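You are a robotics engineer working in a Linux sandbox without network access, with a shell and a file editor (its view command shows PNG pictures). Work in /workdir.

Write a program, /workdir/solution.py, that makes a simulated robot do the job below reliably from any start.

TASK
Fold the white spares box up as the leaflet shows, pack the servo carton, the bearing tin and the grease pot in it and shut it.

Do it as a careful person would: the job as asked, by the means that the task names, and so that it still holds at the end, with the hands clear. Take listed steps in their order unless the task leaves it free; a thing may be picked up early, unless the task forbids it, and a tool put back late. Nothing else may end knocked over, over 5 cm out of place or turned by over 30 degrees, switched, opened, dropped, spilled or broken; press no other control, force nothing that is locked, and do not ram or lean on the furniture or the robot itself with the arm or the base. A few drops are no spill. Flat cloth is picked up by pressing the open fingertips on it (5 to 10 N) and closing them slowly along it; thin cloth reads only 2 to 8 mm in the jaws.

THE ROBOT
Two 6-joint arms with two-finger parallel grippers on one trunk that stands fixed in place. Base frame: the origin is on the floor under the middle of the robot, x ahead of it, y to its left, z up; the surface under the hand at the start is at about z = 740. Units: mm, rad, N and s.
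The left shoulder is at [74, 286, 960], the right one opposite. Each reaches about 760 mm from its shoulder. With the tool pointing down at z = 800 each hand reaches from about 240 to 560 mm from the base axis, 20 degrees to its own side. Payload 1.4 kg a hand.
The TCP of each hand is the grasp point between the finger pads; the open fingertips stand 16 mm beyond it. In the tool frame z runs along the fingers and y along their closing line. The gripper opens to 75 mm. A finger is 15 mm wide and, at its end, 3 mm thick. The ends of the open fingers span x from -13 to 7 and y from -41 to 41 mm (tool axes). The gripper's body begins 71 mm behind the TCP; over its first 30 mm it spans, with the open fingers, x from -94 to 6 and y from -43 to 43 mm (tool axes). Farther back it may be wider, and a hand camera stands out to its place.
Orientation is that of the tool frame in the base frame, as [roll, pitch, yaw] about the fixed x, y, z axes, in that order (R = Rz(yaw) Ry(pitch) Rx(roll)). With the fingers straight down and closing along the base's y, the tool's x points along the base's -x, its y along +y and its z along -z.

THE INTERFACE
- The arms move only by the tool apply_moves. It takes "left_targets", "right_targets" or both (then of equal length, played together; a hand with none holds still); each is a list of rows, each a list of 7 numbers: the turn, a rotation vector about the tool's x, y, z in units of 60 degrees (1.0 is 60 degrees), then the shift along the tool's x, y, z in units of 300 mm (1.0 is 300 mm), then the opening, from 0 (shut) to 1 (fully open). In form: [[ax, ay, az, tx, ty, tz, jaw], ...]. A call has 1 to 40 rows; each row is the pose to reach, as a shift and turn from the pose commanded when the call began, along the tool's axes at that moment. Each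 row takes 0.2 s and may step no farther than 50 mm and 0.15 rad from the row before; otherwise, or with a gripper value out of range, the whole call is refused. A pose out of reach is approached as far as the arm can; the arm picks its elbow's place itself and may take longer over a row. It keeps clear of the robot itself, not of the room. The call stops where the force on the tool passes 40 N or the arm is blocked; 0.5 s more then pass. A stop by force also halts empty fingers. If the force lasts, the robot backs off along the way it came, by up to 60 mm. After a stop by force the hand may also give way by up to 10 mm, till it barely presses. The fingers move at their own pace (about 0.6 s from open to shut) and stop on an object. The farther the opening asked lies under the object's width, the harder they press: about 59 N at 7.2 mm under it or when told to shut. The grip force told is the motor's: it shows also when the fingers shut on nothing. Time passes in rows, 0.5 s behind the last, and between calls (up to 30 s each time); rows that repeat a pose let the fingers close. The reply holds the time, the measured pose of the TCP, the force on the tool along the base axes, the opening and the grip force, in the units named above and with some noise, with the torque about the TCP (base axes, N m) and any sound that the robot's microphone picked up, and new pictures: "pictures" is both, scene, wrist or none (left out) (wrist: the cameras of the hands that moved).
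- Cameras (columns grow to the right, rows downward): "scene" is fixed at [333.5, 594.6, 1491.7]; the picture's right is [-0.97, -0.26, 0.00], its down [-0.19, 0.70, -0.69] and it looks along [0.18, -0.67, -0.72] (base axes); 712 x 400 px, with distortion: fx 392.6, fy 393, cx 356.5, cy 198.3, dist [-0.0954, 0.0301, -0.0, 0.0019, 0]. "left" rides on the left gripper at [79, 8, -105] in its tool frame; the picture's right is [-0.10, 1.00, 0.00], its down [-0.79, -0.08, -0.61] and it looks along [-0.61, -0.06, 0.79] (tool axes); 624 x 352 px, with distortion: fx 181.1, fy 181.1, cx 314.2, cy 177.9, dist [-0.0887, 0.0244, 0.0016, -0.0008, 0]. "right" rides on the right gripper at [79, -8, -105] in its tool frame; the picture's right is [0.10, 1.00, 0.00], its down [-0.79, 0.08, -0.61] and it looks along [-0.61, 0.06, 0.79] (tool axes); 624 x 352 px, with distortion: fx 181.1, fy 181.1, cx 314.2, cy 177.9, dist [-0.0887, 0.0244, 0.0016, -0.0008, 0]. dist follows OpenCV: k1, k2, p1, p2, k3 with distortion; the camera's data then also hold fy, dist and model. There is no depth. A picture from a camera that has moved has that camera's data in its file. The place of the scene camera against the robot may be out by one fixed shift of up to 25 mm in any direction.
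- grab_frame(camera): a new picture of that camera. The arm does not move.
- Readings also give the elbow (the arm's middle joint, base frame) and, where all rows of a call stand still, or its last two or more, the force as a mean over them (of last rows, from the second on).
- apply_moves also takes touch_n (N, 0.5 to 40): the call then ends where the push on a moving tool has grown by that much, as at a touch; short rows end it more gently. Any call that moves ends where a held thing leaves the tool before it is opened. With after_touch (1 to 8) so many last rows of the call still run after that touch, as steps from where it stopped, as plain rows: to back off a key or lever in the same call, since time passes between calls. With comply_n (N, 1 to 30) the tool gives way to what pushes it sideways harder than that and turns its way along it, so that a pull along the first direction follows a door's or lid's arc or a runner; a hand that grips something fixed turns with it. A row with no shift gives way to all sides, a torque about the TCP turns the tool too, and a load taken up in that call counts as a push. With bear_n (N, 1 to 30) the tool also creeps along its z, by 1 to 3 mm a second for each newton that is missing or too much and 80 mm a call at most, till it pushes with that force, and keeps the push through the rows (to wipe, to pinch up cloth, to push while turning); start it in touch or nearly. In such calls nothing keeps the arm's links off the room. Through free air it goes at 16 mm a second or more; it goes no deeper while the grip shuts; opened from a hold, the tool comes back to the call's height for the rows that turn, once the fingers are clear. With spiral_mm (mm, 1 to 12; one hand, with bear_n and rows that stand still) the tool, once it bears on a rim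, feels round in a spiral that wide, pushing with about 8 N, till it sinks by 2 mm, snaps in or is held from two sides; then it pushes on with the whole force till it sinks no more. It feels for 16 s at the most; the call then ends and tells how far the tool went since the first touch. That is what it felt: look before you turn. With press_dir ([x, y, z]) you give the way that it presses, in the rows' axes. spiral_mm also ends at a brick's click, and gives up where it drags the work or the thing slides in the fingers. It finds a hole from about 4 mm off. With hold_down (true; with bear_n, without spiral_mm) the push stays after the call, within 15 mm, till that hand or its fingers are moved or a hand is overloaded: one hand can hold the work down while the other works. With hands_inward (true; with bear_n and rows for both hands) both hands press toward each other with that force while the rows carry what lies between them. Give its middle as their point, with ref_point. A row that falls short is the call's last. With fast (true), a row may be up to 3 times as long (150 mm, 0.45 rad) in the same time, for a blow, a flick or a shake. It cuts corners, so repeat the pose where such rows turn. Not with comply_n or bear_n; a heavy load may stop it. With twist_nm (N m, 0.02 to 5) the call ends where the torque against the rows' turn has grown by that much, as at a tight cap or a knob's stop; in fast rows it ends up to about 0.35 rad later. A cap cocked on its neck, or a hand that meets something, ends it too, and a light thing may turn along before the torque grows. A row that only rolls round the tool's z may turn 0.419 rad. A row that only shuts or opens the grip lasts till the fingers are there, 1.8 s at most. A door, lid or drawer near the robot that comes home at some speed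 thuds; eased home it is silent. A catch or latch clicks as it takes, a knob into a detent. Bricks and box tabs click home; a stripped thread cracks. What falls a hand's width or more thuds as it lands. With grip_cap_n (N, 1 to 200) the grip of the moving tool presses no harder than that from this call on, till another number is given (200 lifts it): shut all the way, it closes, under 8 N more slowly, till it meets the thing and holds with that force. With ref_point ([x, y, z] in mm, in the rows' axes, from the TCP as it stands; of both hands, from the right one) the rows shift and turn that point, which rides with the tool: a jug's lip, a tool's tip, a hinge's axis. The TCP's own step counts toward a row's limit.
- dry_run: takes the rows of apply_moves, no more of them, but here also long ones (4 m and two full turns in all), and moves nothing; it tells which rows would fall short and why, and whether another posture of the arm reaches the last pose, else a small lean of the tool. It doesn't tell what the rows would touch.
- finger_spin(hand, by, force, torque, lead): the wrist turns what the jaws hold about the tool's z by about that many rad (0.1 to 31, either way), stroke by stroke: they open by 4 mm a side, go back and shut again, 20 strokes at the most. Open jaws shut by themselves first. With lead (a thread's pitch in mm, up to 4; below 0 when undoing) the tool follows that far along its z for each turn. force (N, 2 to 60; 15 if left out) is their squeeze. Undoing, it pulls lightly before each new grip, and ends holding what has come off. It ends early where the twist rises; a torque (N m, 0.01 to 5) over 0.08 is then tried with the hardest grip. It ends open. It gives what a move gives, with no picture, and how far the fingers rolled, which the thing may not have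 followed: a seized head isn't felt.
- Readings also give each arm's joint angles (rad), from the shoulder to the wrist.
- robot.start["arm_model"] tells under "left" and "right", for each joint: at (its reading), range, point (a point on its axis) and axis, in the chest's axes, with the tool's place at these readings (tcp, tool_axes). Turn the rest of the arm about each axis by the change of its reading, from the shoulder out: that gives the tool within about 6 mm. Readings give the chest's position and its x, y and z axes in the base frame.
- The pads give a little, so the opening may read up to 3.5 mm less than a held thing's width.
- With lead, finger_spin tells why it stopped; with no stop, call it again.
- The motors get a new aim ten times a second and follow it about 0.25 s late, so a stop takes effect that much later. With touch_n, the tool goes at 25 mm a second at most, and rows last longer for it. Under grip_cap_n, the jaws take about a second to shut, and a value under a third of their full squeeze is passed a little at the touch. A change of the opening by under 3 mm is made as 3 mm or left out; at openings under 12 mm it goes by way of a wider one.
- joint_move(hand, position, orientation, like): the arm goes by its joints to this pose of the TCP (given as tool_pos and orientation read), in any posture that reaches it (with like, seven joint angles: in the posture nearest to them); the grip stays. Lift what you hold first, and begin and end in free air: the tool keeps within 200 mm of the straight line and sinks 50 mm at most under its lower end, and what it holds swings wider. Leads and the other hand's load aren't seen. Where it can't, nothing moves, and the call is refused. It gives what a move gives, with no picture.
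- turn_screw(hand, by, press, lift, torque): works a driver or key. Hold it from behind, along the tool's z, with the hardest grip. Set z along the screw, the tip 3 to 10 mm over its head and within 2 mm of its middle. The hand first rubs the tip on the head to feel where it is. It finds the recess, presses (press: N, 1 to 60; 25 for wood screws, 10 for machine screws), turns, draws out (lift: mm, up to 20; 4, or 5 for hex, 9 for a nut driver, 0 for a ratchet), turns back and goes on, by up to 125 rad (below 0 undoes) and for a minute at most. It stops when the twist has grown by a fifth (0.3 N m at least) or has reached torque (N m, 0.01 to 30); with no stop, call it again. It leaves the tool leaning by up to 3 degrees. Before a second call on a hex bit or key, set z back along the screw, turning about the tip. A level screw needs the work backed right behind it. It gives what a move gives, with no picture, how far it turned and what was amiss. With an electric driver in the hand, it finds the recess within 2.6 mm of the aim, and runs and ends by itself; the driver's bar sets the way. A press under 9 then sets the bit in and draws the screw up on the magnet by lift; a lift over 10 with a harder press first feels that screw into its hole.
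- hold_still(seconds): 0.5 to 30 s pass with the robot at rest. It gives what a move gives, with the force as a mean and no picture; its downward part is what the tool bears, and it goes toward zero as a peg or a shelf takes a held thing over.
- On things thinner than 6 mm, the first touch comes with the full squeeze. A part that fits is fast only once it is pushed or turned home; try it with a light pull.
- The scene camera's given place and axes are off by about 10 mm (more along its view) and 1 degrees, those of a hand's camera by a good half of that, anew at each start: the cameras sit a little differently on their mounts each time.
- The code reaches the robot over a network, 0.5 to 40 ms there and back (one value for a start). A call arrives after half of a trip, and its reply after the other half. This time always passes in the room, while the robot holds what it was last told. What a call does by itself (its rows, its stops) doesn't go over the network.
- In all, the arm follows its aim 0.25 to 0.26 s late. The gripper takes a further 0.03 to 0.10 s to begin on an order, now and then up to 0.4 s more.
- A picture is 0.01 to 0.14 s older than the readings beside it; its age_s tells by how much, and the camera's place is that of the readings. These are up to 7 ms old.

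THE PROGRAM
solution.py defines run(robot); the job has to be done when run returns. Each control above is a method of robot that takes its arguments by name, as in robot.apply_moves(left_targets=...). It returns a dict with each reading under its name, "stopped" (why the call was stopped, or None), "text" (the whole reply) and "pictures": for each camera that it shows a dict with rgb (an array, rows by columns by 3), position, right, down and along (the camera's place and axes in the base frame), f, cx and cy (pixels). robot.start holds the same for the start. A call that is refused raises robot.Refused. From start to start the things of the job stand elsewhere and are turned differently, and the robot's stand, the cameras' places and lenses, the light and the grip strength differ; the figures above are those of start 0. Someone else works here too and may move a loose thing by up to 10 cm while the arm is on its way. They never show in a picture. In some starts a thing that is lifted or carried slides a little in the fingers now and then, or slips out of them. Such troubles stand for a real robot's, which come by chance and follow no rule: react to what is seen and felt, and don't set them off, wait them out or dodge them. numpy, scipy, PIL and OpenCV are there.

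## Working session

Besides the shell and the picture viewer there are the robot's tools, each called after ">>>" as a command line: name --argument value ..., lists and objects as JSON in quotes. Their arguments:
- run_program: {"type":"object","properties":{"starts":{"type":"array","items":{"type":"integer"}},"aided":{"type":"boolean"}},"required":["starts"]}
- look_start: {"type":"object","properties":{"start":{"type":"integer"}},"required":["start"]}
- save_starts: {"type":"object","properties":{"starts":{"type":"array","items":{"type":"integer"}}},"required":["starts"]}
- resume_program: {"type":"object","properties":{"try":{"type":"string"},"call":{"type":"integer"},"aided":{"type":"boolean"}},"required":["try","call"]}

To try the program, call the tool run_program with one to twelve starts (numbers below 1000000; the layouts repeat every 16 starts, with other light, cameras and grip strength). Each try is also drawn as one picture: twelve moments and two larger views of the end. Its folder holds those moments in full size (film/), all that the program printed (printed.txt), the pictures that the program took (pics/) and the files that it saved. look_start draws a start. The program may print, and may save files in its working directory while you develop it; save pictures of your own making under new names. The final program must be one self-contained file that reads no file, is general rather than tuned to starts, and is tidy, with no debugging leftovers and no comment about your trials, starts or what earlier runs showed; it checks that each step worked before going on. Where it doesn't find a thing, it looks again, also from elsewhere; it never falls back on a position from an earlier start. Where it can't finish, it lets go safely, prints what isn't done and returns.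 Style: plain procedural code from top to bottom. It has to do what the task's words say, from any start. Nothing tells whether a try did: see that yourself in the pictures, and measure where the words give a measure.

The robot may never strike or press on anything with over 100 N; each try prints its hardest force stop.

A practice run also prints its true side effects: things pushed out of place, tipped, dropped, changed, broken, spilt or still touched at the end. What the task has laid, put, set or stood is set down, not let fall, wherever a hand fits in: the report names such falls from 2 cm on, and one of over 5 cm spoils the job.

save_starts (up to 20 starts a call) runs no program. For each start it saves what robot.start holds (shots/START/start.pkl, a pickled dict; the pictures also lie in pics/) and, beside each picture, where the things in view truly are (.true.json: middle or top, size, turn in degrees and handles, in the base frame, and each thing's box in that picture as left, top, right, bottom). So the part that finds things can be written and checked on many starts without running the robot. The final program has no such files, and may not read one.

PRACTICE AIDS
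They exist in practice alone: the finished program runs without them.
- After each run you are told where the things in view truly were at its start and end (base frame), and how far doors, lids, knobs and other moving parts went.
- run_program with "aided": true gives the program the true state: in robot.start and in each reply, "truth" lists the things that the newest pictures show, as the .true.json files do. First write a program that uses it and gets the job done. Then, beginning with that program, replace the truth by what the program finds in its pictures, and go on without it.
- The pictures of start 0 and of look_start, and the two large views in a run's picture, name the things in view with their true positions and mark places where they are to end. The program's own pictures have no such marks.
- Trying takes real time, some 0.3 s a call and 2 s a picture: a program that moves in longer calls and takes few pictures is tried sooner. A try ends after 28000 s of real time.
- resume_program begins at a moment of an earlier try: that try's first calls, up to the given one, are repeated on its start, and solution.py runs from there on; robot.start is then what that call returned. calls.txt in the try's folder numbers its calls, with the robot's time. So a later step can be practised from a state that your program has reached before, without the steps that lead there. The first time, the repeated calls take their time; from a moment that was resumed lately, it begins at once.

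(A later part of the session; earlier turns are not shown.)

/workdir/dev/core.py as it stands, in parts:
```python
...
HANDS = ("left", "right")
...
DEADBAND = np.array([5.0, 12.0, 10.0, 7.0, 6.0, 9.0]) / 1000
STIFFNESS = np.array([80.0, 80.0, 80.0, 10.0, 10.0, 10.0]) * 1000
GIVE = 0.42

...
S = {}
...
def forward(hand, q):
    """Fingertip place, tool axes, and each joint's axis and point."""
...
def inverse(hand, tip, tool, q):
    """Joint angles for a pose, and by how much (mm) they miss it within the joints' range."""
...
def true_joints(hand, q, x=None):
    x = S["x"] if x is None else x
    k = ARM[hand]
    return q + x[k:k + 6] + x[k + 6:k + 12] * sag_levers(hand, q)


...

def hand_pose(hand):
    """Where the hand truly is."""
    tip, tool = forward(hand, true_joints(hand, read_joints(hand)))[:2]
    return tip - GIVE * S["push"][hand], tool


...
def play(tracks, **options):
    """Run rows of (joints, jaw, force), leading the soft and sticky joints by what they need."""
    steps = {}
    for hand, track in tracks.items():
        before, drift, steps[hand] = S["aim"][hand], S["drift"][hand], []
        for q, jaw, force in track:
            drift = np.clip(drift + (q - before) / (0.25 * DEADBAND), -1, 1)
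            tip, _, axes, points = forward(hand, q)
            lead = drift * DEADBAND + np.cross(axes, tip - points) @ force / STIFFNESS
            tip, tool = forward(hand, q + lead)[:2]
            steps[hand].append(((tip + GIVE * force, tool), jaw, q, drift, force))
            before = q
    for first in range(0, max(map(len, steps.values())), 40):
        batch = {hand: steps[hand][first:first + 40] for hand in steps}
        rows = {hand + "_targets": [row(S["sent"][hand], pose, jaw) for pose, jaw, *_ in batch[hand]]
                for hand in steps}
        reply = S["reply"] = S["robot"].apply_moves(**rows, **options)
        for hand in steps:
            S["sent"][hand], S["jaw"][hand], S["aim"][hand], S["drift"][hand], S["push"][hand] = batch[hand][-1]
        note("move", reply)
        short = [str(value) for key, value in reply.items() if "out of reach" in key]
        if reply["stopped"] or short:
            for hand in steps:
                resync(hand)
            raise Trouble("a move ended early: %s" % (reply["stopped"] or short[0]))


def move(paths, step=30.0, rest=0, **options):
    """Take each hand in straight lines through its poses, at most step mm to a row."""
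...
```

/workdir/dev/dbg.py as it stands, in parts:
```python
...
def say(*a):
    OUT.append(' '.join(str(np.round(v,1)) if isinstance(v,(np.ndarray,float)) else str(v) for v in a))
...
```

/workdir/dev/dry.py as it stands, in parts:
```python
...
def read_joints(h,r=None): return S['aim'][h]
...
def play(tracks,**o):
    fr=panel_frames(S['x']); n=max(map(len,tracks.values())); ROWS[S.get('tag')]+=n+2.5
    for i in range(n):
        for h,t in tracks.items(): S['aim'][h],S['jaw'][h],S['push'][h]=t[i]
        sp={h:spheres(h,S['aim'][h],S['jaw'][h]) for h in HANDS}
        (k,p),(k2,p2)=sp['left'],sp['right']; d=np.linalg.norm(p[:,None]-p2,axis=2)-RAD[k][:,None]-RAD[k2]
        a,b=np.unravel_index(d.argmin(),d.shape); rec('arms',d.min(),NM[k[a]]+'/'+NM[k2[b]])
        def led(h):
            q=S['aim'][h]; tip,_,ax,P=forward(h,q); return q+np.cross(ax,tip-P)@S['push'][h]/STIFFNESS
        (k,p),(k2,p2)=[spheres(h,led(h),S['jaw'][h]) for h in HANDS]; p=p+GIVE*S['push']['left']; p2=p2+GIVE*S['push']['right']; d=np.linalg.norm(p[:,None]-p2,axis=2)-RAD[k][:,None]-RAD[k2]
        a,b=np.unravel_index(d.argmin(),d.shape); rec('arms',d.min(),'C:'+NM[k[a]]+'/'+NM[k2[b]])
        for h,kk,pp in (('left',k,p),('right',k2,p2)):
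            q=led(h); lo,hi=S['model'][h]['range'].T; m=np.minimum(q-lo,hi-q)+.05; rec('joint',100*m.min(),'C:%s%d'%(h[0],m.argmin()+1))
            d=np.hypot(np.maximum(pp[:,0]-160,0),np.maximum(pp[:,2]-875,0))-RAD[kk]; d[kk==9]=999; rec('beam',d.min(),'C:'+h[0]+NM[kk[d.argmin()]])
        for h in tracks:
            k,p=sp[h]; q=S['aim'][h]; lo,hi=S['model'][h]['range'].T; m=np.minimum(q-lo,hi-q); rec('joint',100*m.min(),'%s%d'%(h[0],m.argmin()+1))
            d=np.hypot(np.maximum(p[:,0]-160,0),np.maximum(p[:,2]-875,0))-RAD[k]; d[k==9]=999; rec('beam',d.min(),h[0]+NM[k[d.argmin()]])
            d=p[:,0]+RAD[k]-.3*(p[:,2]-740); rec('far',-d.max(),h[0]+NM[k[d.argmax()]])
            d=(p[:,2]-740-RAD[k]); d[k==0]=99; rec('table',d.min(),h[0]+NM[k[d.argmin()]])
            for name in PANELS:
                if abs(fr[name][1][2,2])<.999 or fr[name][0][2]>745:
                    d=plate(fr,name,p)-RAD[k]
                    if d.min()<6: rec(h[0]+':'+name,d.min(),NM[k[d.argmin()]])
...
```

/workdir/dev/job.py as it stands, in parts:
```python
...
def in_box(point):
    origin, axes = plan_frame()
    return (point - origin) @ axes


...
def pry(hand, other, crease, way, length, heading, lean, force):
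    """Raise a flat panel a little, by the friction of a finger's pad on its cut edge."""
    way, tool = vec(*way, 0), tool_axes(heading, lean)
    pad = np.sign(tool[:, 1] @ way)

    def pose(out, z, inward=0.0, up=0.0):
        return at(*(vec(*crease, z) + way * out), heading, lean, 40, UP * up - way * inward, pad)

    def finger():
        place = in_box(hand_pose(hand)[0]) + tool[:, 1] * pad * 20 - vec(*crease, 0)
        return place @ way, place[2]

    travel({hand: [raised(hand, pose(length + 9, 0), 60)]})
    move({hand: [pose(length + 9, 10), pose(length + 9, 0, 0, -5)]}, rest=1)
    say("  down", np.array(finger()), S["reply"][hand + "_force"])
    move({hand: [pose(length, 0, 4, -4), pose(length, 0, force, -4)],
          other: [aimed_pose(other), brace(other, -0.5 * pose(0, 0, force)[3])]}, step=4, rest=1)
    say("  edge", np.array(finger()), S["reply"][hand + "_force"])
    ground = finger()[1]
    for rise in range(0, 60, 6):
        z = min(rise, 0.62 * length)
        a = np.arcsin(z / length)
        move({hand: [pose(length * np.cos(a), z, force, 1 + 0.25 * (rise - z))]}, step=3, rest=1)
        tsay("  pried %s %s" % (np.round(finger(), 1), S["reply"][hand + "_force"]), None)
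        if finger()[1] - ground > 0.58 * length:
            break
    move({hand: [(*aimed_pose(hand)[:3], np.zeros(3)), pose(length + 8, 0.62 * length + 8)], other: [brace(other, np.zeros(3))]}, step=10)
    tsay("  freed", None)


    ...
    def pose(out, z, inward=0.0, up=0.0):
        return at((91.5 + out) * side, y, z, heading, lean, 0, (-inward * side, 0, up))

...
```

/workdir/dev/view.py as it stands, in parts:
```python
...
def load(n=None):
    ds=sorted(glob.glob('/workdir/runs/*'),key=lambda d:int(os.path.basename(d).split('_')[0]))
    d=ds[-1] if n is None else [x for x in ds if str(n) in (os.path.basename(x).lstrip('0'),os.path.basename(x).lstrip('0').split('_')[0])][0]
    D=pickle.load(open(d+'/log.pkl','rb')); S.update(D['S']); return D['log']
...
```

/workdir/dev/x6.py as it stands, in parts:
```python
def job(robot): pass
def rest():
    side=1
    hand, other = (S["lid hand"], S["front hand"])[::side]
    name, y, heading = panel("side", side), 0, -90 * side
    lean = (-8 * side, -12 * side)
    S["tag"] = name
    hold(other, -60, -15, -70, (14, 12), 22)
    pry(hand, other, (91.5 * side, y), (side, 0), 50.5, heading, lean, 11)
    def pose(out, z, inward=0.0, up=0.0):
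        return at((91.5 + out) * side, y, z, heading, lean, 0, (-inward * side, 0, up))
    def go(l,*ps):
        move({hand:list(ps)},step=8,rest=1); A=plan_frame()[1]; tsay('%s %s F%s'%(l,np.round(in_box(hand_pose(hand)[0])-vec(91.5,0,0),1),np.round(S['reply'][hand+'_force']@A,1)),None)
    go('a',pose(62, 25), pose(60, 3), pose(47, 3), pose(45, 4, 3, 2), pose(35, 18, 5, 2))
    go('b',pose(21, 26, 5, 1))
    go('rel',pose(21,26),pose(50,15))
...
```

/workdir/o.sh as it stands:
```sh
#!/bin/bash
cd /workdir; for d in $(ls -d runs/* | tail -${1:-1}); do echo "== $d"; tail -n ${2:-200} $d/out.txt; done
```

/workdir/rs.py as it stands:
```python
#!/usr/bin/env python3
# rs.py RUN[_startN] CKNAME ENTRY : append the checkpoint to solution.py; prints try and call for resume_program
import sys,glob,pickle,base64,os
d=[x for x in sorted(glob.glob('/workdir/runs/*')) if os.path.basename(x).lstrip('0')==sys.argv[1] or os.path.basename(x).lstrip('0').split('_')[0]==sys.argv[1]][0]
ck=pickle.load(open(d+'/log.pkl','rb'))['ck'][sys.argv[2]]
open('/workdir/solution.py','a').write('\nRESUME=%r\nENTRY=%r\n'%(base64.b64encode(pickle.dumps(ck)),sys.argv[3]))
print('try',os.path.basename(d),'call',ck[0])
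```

View /workdir/runs/017_start0/film/11_75s.png

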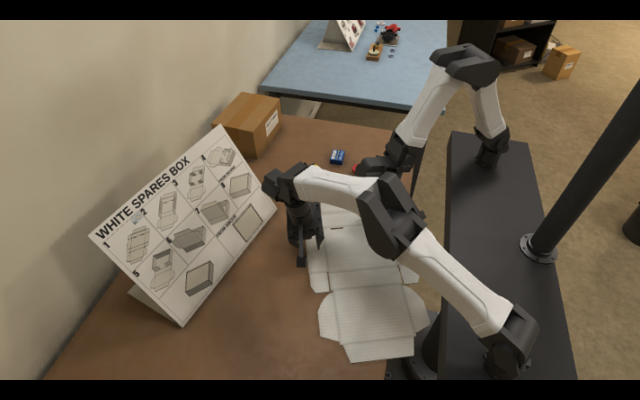

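```bash
cd /workdir; python3 - <<'E'
import sys; sys.path.insert(0,'dev')
from view import *
D=[];G=[]
for run in ('10','11','13','14','15_start0','15_start14','16','17'):
    L=load(run)
    for e in L:
        r=e.get('reply')
        if e['kind']=='move' and not r['stopped'] and not any('reach' in k for k in r):
            for h in HANDS:
                q=read_joints(h,r); qs,m=inverse(h,*e['sent'][h],q)
                tip,R,ax,P=forward(h,q); F=np.array(r[h+'_force']); T=np.array(r[h+'_torque'])*1000
                tau=-(np.cross(ax,tip-16*R[:,2]-P)@F+ax@T)/1000
                D.append((qs-q,tau,np.linalg.norm(F),int(run.split('_')[0])))
dq=np.array([d[0] for d in D]); tau=np.array([d[1] for d in D]); F=np.array([d[2] for d in D]); rn=np.array([d[3] for d in D])
for j in range(6):
    A=np.c_[dq[:,j],np.ones(len(dq))]; k=np.linalg.lstsq(A,tau[:,j],rcond=None)[0]; print(j,'K %.1f off %.2f rms %.2f'%(k[0],k[1],np.std(A@k-tau[:,j])),'max dq %.2f'%np.abs(dq[:,j]).max())
    i=np.argsort(dq[:,j]); _,u=np.unique(np.round(dq[i,j]/np.abs(dq[:,j]).max()*6),return_index=True); print('   ',[(round(dq[a,j],3),round(tau[a,j],2)) for a in i[u]])
E
```

```text
0 K 73.5 off 0.01 rms 0.34 max dq 0.06
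    [(np.float64(-0.025), np.float64(-1.55)), (np.float64(-0.015), np.float64(-0.74)), (np.float64(-0.005), np.float64(-0.21)), (np.float64(0.005), np.float64(0.18)), (np.float64(0.016), np.float64(1.16)), (np.float64(0.025), np.float64(2.1)), (np.float64(0.035), np.float64(1.82)), (np.float64(0.045), np.float64(3.63)), (np.float64(0.055), np.float64(4.37))]
1 K 69.1 off 0.45 rms 0.94 max dq 0.14
    [(np.float64(-0.028), np.float64(-0.11)), (np.float64(-0.012), np.float64(0.05)), (np.float64(0.012), np.float64(0.75)), (np.float64(0.037), np.float64(3.26)), (np.float64(0.066), np.float64(5.01)), (np.float64(0.09), np.float64(6.38)), (np.float64(0.106), np.float64(8.54)), (np.float64(0.14), np.float64(10.1))]
2 K 75.9 off 0.11 rms 0.73 max dq 0.08
    [(np.float64(-0.078), np.float64(-6.0)), (np.float64(-0.066), np.float64(-4.99)), (np.float64(-0.035), np.float64(-0.34)), (np.float64(-0.028), np.float64(-1.52)), (np.float64(-0.02), np.float64(-0.78)), (np.float64(-0.006), np.float64(-1.3)), (np.float64(0.007), np.float64(0.88)), (np.float64(0.02), np.float64(0.61)), (np.float64(0.033), np.float64(2.57)), (np.float64(0.047), np.float64(3.77)), (np.float64(0.06), np.float64(4.03)), (np.float64(0.072), np.float64(6.06))]
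3 K 11.7 off 0.06 rms 0.47 max dq 0.28
    [(np.float64(-0.279), np.float64(-3.55)), (np.float64(-0.254), np.float64(-3.4)), (np.float64(-0.145), np.float64(-2.32)), (np.float64(-0.084), np.float64(-0.44)), (np.float64(-0.069), np.float64(-0.27)), (np.float64(-0.021), np.float64(0.3)), (np.float64(0.024), np.float64(0.89)), (np.float64(0.076), np.float64(1.11)), (np.float64(0.128), np.float64(1.63)), (np.float64(0.17), np.float64(2.19)), (np.float64(0.211), np.float64(2.45))]
4 K 11.4 off 0.01 rms 0.12 max dq 0.19
    [(np.float64(-0.147), np.float64(-1.68)), (np.float64(-0.142), np.float64(-1.66)), (np.float64(-0.092), np.float64(-1.01)), (np.float64(-0.077), np.float64(-0.94)), (np.float64(-0.044), np.float64(-0.25)), (np.float64(-0.015), np.float64(-0.16)), (np.float64(0.029), np.float64(0.35)), (np.float64(0.051), np.float64(0.84)), (np.float64(0.107), np.float64(1.37)), (np.float64(0.123), np.float64(1.75)), (np.float64(0.144), np.float64(1.54)), (np.float64(0.185), np.float64(1.81))]
5 K 10.2 off 0.02 rms 0.07 max dq 0.07
    [(np.float64(-0.069), np.float64(-0.72)), (np.float64(-0.057), np.float64(-0.6)), (np.float64(-0.035), np.float64(-0.45)), (np.float64(-0.027), np.float64(-0.43)), (np.float64(-0.016), np.float64(0.01)), (np.float64(-0.006), np.float64(0.08)), (np.float64(0.006), np.float64(0.09)), (np.float64(0.017), np.float64(0.26)), (np.float64(0.03), np.float64(0.41)), (np.float64(0.046), np.float64(0.5)), (np.float64(0.052), np.float64(0.59))]
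```

```bash
cd /workdir
python3 - <<'E'
s=open('/workdir/dev/core.py').read()
s=s.replace("GIVE = 0.42","FLEX = 0.07")
s=s.replace('''    tip, tool = forward(hand, true_joints(hand, read_joints(hand)))[:2]
    return tip - GIVE * S["push"][hand], tool''','''    q = read_joints(hand)
    return forward(hand, true_joints(hand, q) - FLEX * wind_up(hand, q, S["push"][hand]))[:2]''')
s=s.replace('''def hand_pose(hand):''','''def wind_up(hand, q, force):
    """How far the motors' aims must lie ahead for the fingertips to exert a force."""
    tip, _, axes, points = forward(hand, q)
    return np.cross(axes, tip - points) @ force / STIFFNESS


def hand_pose(hand):''')
s=s.replace('''            tip, _, axes, points = forward(hand, q)
            lead = drift * DEADBAND + np.cross(axes, tip - points) @ force / STIFFNESS
            tip, tool = forward(hand, q + lead)[:2]
            steps[hand].append(((tip + GIVE * force, tool), jaw, q, drift, force))''','''            lead = drift * DEADBAND + (1 + FLEX) * wind_up(hand, q, force)
            steps[hand].append((forward(hand, q + lead)[:2], jaw, q, drift, force))''')
open('/workdir/dev/core.py','w').write(s)
s=open('/workdir/dev/dry.py').read()
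s=s.replace(" p=p+GIVE*S['push']['left']; p2=p2+GIVE*S['push']['right'];","").replace("@S['push'][h]/STIFFNESS","@S['push'][h]/STIFFNESS*1.07")
open('/workdir/dev/dry.py','w').write(s)
s=open('/workdir/dev/x6.py').read()
s=s.replace("(14, 12), 22)","(14, 12), 18); say('hold',in_box(hand_pose(other)[0]),S['reply'][other+'_force'])")
open('/workdir/dev/x6.py','w').write(s)
s=open('/workdir/dev/job.py').read()
s=s.replace("move({hand: [pose(length + 9, 10), pose(length + 9, 0, 0, -5)]}, rest=1)","move({hand: [pose(length + 9, 14), pose(length + 9, 5), pose(length + 9, 0), pose(length + 9, 0, 0, -4)]}, rest=1)")
open('/workdir/dev/job.py','w').write(s)
E
./mk.sh dev/core.py dev/job.py dev/x6.py dev/dbg.py; ./rs.py 15_start0 placed rest; python3 dev/dry.py "exec(open('/workdir/dev/x6.py').read());rest()" 386 25 22 1
```

```text
try 015_start0 call 41
side+        49s joint=5(l4) far=-580(lj5)
```

>>> resume_program --try "015_start0" --call 41 --aided true

```text
start 0: the program ran to its end; ended at 122 s after 30 calls; force stops 0; side effects: spares box is still touched; picture: runs/018_start0/film.png
truly, at the start (base frame, mm): white spares box middle [419.0, -33.0, 741.0], turned 28.0 degrees; servo carton middle [520.0, -328.0, 750.0], turned 93.0 degrees; white spares box inside top [418.0, -31.0, 743.0], turned 28.0 degrees; bearing tin middle [435.0, -281.0, 749.0], turned -64.0 degrees; grease pot middle [580.0, -243.0, 750.0], turned -107.0 degrees; white spares box left back ear middle [269.0, -1.0, 741.0], turned to 0.0 degrees (shut 90.0, open 0.0); white spares box left lid wing middle [231.0, 90.0, 741.0], turned to 0.0 degrees (shut 90.0, open 0.0); white spares box back wall middle [372.0, 55.0, 741.0], turned to -0.0 degrees (shut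 90.0, open 0.0); white spares box lid middle [326.0, 138.0, 741.0], turned to -0.0 degrees (shut 90.0, open 0.0); white spares box left front ear middle [364.0, -177.0, 741.0], turned to -0.0 degrees (shut 90.0, open 0.0); white spares box left side middle [316.0, -89.0, 741.0], turned to 0.0 degrees (shut 90.0, open 0.0); white spares box lid flap middle [284.0, 217.0, 741.0], turned to 0.0 degrees (shut 90.0, open 0.0); white spares box right lid wing middle [418.0, 191.0, 741.0], turned to 0.0 degrees (shut 90.0, open 0.0); white spares box right back ear middle [475.0, 110.0, 741.0], turned to 0.0 degrees (shut 90.0, open 0.0); white spares box wall top middle [480.0, -146.0, 741.0], turned to -0.0 degrees (shut 90.0, open 0.0); white spares box inner wall middle [494.0, -171.0, 741.0], turned to -0.0 degrees (shut 90.0, open 0.0)
truly, at the end (base frame, mm): white spares box middle [380.0, 14.0, 741.0], turned 21.0 degrees; servo carton middle [520.0, -328.0, 750.0], turned 93.0 degrees; white spares box inside top [379.0, 16.0, 743.0], turned 21.0 degrees; bearing tin middle [435.0, -281.0, 749.0], turned -64.0 degrees; grease pot middle [580.0, -243.0, 750.0], turned -107.0 degrees; white spares box left side middle [271.0, -28.0, 742.0], turned to 0.1 degrees (shut 90.0, open 0.0); white spares box right side middle [470.0, 50.0, 767.0], turned to 77.1 degrees (shut 90.0, open 0.0); white spares box left front ear middle [307.0, -121.0, 742.0], turned to 0.0 degrees (shut 90.0, open 0.0); white spares box front wall middle [416.0, -78.0, 742.0], turned to 0.1 degrees (shut 90.0, open 0.0); white spares box right front ear middle [507.0, -43.0, 766.0], turned to -1.2 degrees (shut 90.0, open 0.0); white spares box right back ear middle [434.0, 143.0, 766.0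], turned to -1.2 degrees (shut 90.0, open 0.0); white spares box wall top middle [427.0, -105.0, 742.0], turned to -0.1 degrees (shut 90.0, open 0.0); white spares box left back ear middle [235.0, 64.0, 742.0], turned to 0.1 degrees (shut 90.0, open 0.0); white spares box back wall middle [343.0, 107.0, 742.0], turned to 0.1 degrees (shut 90.0, open 0.0); white spares box inner wall middle [437.0, -132.0, 742.0], turned to 0.1 degrees (shut 90.0, open 0.0); white spares box right lid wing middle [407.0, 237.0, 742.0], turned to 0.1 degrees (shut 90.0, open 0.0)
truly, parts that move: white spares box left back ear turns from 90 (shut) to 0 (open) degrees: 0 at the start, 0 to 0.1 on the way, 0.1 at the end; white spares box left lid wing turns from 90 (shut) to 0 (open) degrees: 0 at the start, 0 to 0.1 on the way, 0.1 at the end; white spares box back wall turns from 90 (shut) to 0 (open) degrees: -0 at the start, -0 to 0.1 on the way, 0.1 at the end; white spares box lid turns from 90 (shut) to 0 (open) degrees: -0 at the start, -0 to -0 on the way, 0 at the end; white spares box left front ear turns from 90 (shut) to 0 (open) degrees: -0 at the start, -0 to -0 on the way, 0 at the end; white spares box left side turns from 90 (shut) to 0 (open) degrees: 0 at the start, 0 to 0.1 on the way, 0.1 at the end; white spares box lid flap turns from 90 (shut) to 0 (open) degrees: 0 at the start, 0 to 0.1 on the way, 0.1 at the end; white spares box right lid wing turns from 90 (shut) to 0 (open) degrees: 0 at the start, 0 to 0.1 on the way, 0.1 at the end
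```

```bash
cd /workdir; ./o.sh | cut -c1-200
```

```text
== runs/018_start0
hold [-64.4 -17.2   5.7] [-3.2, -2.8, 26.3]
  down [58.9 -0.5] [1.4, -0.5, 6.0]
  edge [47.  1.] [10.4, 2.5, 4.8]
  pried [46.7  1.5] [11.8, 3.8, -1.4] ([380.0, 14.0, 741.0], 21.0, 0) {}
  pried [46.2  6.5] [8.1, 6.1, -0.9] ([380.0, 14.0, 741.0], 21.0, 0) {'side+': 5}
  pried [45.8 10.1] [11.7, 3.5, -1.2] ([380.0, 14.0, 741.0], 21.0, 0) {'side+': 10}
  pried [45.1 13.2] [11.3, 3.2, -2.4] ([380.0, 14.0, 741.0], 21.0, 0) {'side+': 13}
  pried [42.7 21.3] [11.8, 3.9, -1.1] ([380.0, 14.0, 741.0], 21.0, 0) {'side+': 22}
  pried [35.1 34.6] [10.2, 3.3, 2.1] ([380.0, 14.0, 741.0], 21.0, 0) {'side+': 41}
  freed ([380.0, 14.0, 741.0], 21.0, 0) {'side+': 16}
a [39.9 -5.  24.2] F[ 8.7 -1.5  0.7] ([380.0, 14.0, 741.0], 21.0, 0) {'side+': 35}
b [34.1 -5.3 31.5] F[ 9.1 -1.9  1.2] ([380.0, 14.0, 741.0], 21.0, 0) {'side+': 45}
rel [51.1  0.2 15.4] F[ 1.2 -1.   0.5] ([380.0, 14.0, 741.0], 21.0, 0) {'side+': 20}
c [22.6 -0.8 41. ] F[7.9 0.1 3.9] ([380.0, 14.0, 741.0], 21.0, 0) {'side+': 62}
d [-10.1  -1.1  39.9] F[2.  1.4 1. ] ([380.0, 14.0, 741.0], 21.0, 0) {'side+': 104}
rel [25.6  0.3 31.5] F[-2.   2.2  0.8] ([380.0, 14.0, 741.0], 21.0, 0) {'side+': 62}
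rel [45.8  0.6 23.2] F[-3.3  2.8 -0.1] ([380.0, 14.0, 741.0], 21.0, 0) {'side+': 52}
e [-22.8   3.   28.7] F[ 6.2 -1.3 -0.1] ([380.0, 14.0, 741.0], 21.0, 0) {'side+': 132}
f [-24.9   2.7  27.7] F[ 7.9 -1.7  0.1] ([380.0, 14.0, 741.0], 21.0, 0) {'side+': 135, 'back ear+': -2, 'front ear+': -2}
rel [ 8.2  2.4 31.5] F[-2.4  2.4  0.8] ([380.0, 14.0, 741.0], 21.0, 0) {'side+': 84}
rel [34.9  0.3 26.1] F[-2.2  1.5  0.1] ([380.0, 14.0, 741.0], 21.0, 0) {'side+': 71}
g [-24.5   4.   26.1] F[ 7.6 -1.6  3.1] ([380.0, 14.0, 741.0], 21.0, 0) {'side+': 136, 'back ear+': -3, 'front ear+': -3}
h [-25.5   4.1  24.9] F[ 6.6 -0.1  5.8] ([380.0, 14.0, 741.0], 21.0, 0) {'side+': 138, 'back ear+': -7, 'front ear+': -7}
rel [ 7.6  0.7 31.5] F[-2.3  2.4  0.5] ([380.0, 14.0, 741.0], 21.0, 0) {'side+': 84}
rel [36.2  1.1 27.1] F[-2.5  2.7 -0.5] ([380.0, 14.0, 741.0], 21.0, 0) {'side+': 77}
wait [36.9  0.9 70.2] F[-0.2  1.1 -0.9] ([380.0, 14.0, 741.0], 21.0, 0) {'side+': 77}
CK bent 71
```

```bash
cd /workdir && ls -la . dev runs | head -120
```

```text
.:
total 152
drwxr-xr-x  7 agent agent   4096 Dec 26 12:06 .
drwxr-xr-x 22 root  root    4096 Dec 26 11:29 ..
drwxr-xr-x  2 agent agent   4096 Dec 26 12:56 dev
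-rwxr-xr-x  1 agent agent     48 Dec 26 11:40 mk.sh
-rwxr-xr-x  1 agent agent    119 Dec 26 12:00 o.sh
drwxr-xr-x  2 agent agent   4096 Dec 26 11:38 pics
-rwxr-xr-x  1 agent agent    554 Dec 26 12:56 rs.py
drwxr-xr-x 20 agent agent   4096 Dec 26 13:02 runs
drwxr-xr-x 18 agent agent   4096 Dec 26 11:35 shots
-rw-r--r--  1 agent agent 107662 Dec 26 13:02 solution.py
drwxr-xr-x  3 agent agent   4096 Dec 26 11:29 start0

dev:
total 24796
drwxr-xr-x 2 agent agent     4096 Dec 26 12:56 .
drwxr-xr-x 7 agent agent     4096 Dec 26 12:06 ..
-rw-r--r-- 1 agent agent      339 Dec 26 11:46 cam.py
-rw-r--r-- 1 agent agent    30505 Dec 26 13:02 core.py
-rw-r--r-- 1 agent agent     2741 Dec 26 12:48 dbg.py
-rw-r--r-- 1 agent agent     4804 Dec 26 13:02 dry.py
-rw-r--r-- 1 agent agent      827 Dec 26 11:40 e1.py
-rw-r--r-- 1 agent agent     1438 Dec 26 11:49 e2.py
-rw-r--r-- 1 agent agent     1863 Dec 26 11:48 fitarm.py
-rw-r--r-- 1 agent agent     2457 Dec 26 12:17 fitguard.py
-rw-r--r-- 1 agent agent     2517 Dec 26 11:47 flat.py
-rw-r--r-- 1 agent agent    12570 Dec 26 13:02 job.py
-rw-r--r-- 1 agent agent     1276 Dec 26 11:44 kin.py
-rw-r--r-- 1 agent agent     3018 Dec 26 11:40 lib0.py
-rw-r--r-- 1 agent agent 25249133 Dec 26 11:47 res.pkl
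-rw-r--r-- 1 agent agent      685 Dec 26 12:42 tops.py
-rw-r--r-- 1 agent agent     3284 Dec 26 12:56 view.py
-rw-r--r-- 1 agent agent     2973 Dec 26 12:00 x0.py
-rw-r--r-- 1 agent agent     1650 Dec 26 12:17 x1.py
-rw-r--r-- 1 agent agent     1719 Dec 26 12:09 x2.py
-rw-r--r-- 1 agent agent     1420 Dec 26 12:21 x3.py
-rw-r--r-- 1 agent agent     1647 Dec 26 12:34 x4.py
-rw-r--r-- 1 agent agent      278 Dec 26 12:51 x5.py
-rw-r--r-- 1 agent agent     1449 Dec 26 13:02 x6.py

runs:
total 80
drwxr-xr-x 20 agent agent 4096 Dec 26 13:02 .
drwxr-xr-x  7 agent agent 4096 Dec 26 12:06 ..
drwxr-xr-x  4 agent agent 4096 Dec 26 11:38 002_start0
drwxr-xr-x  4 agent agent 4096 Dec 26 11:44 003_start14
drwxr-xr-x  4 agent agent 4096 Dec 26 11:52 004_start14
drwxr-xr-x  4 agent agent 4096 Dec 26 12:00 005_start7
drwxr-xr-x  4 agent agent 4096 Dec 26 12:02 006_start7
drwxr-xr-x  4 agent agent 4096 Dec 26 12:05 007_start7
drwxr-xr-x  4 agent agent 4096 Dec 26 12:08 008_start7
drwxr-xr-x  4 agent agent 4096 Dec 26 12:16 009_start14
drwxr-xr-x  4 agent agent 4096 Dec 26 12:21 010_start7
drwxr-xr-x  4 agent agent 4096 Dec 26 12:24 011_start7
drwxr-xr-x  4 agent agent 4096 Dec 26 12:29 012_start7
drwxr-xr-x  4 agent agent 4096 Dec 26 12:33 013_start8
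drwxr-xr-x  4 agent agent 4096 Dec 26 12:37 014_start8
drwxr-xr-x  4 agent agent 4096 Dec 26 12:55 015_start0
drwxr-xr-x  4 agent agent 4096 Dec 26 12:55 015_start14
drwxr-xr-x  4 agent agent 4096 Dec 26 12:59 016_start0
drwxr-xr-x  4 agent agent 4096 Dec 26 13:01 017_start0
drwxr-xr-x  4 agent agent 4096 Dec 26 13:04 018_start0
```

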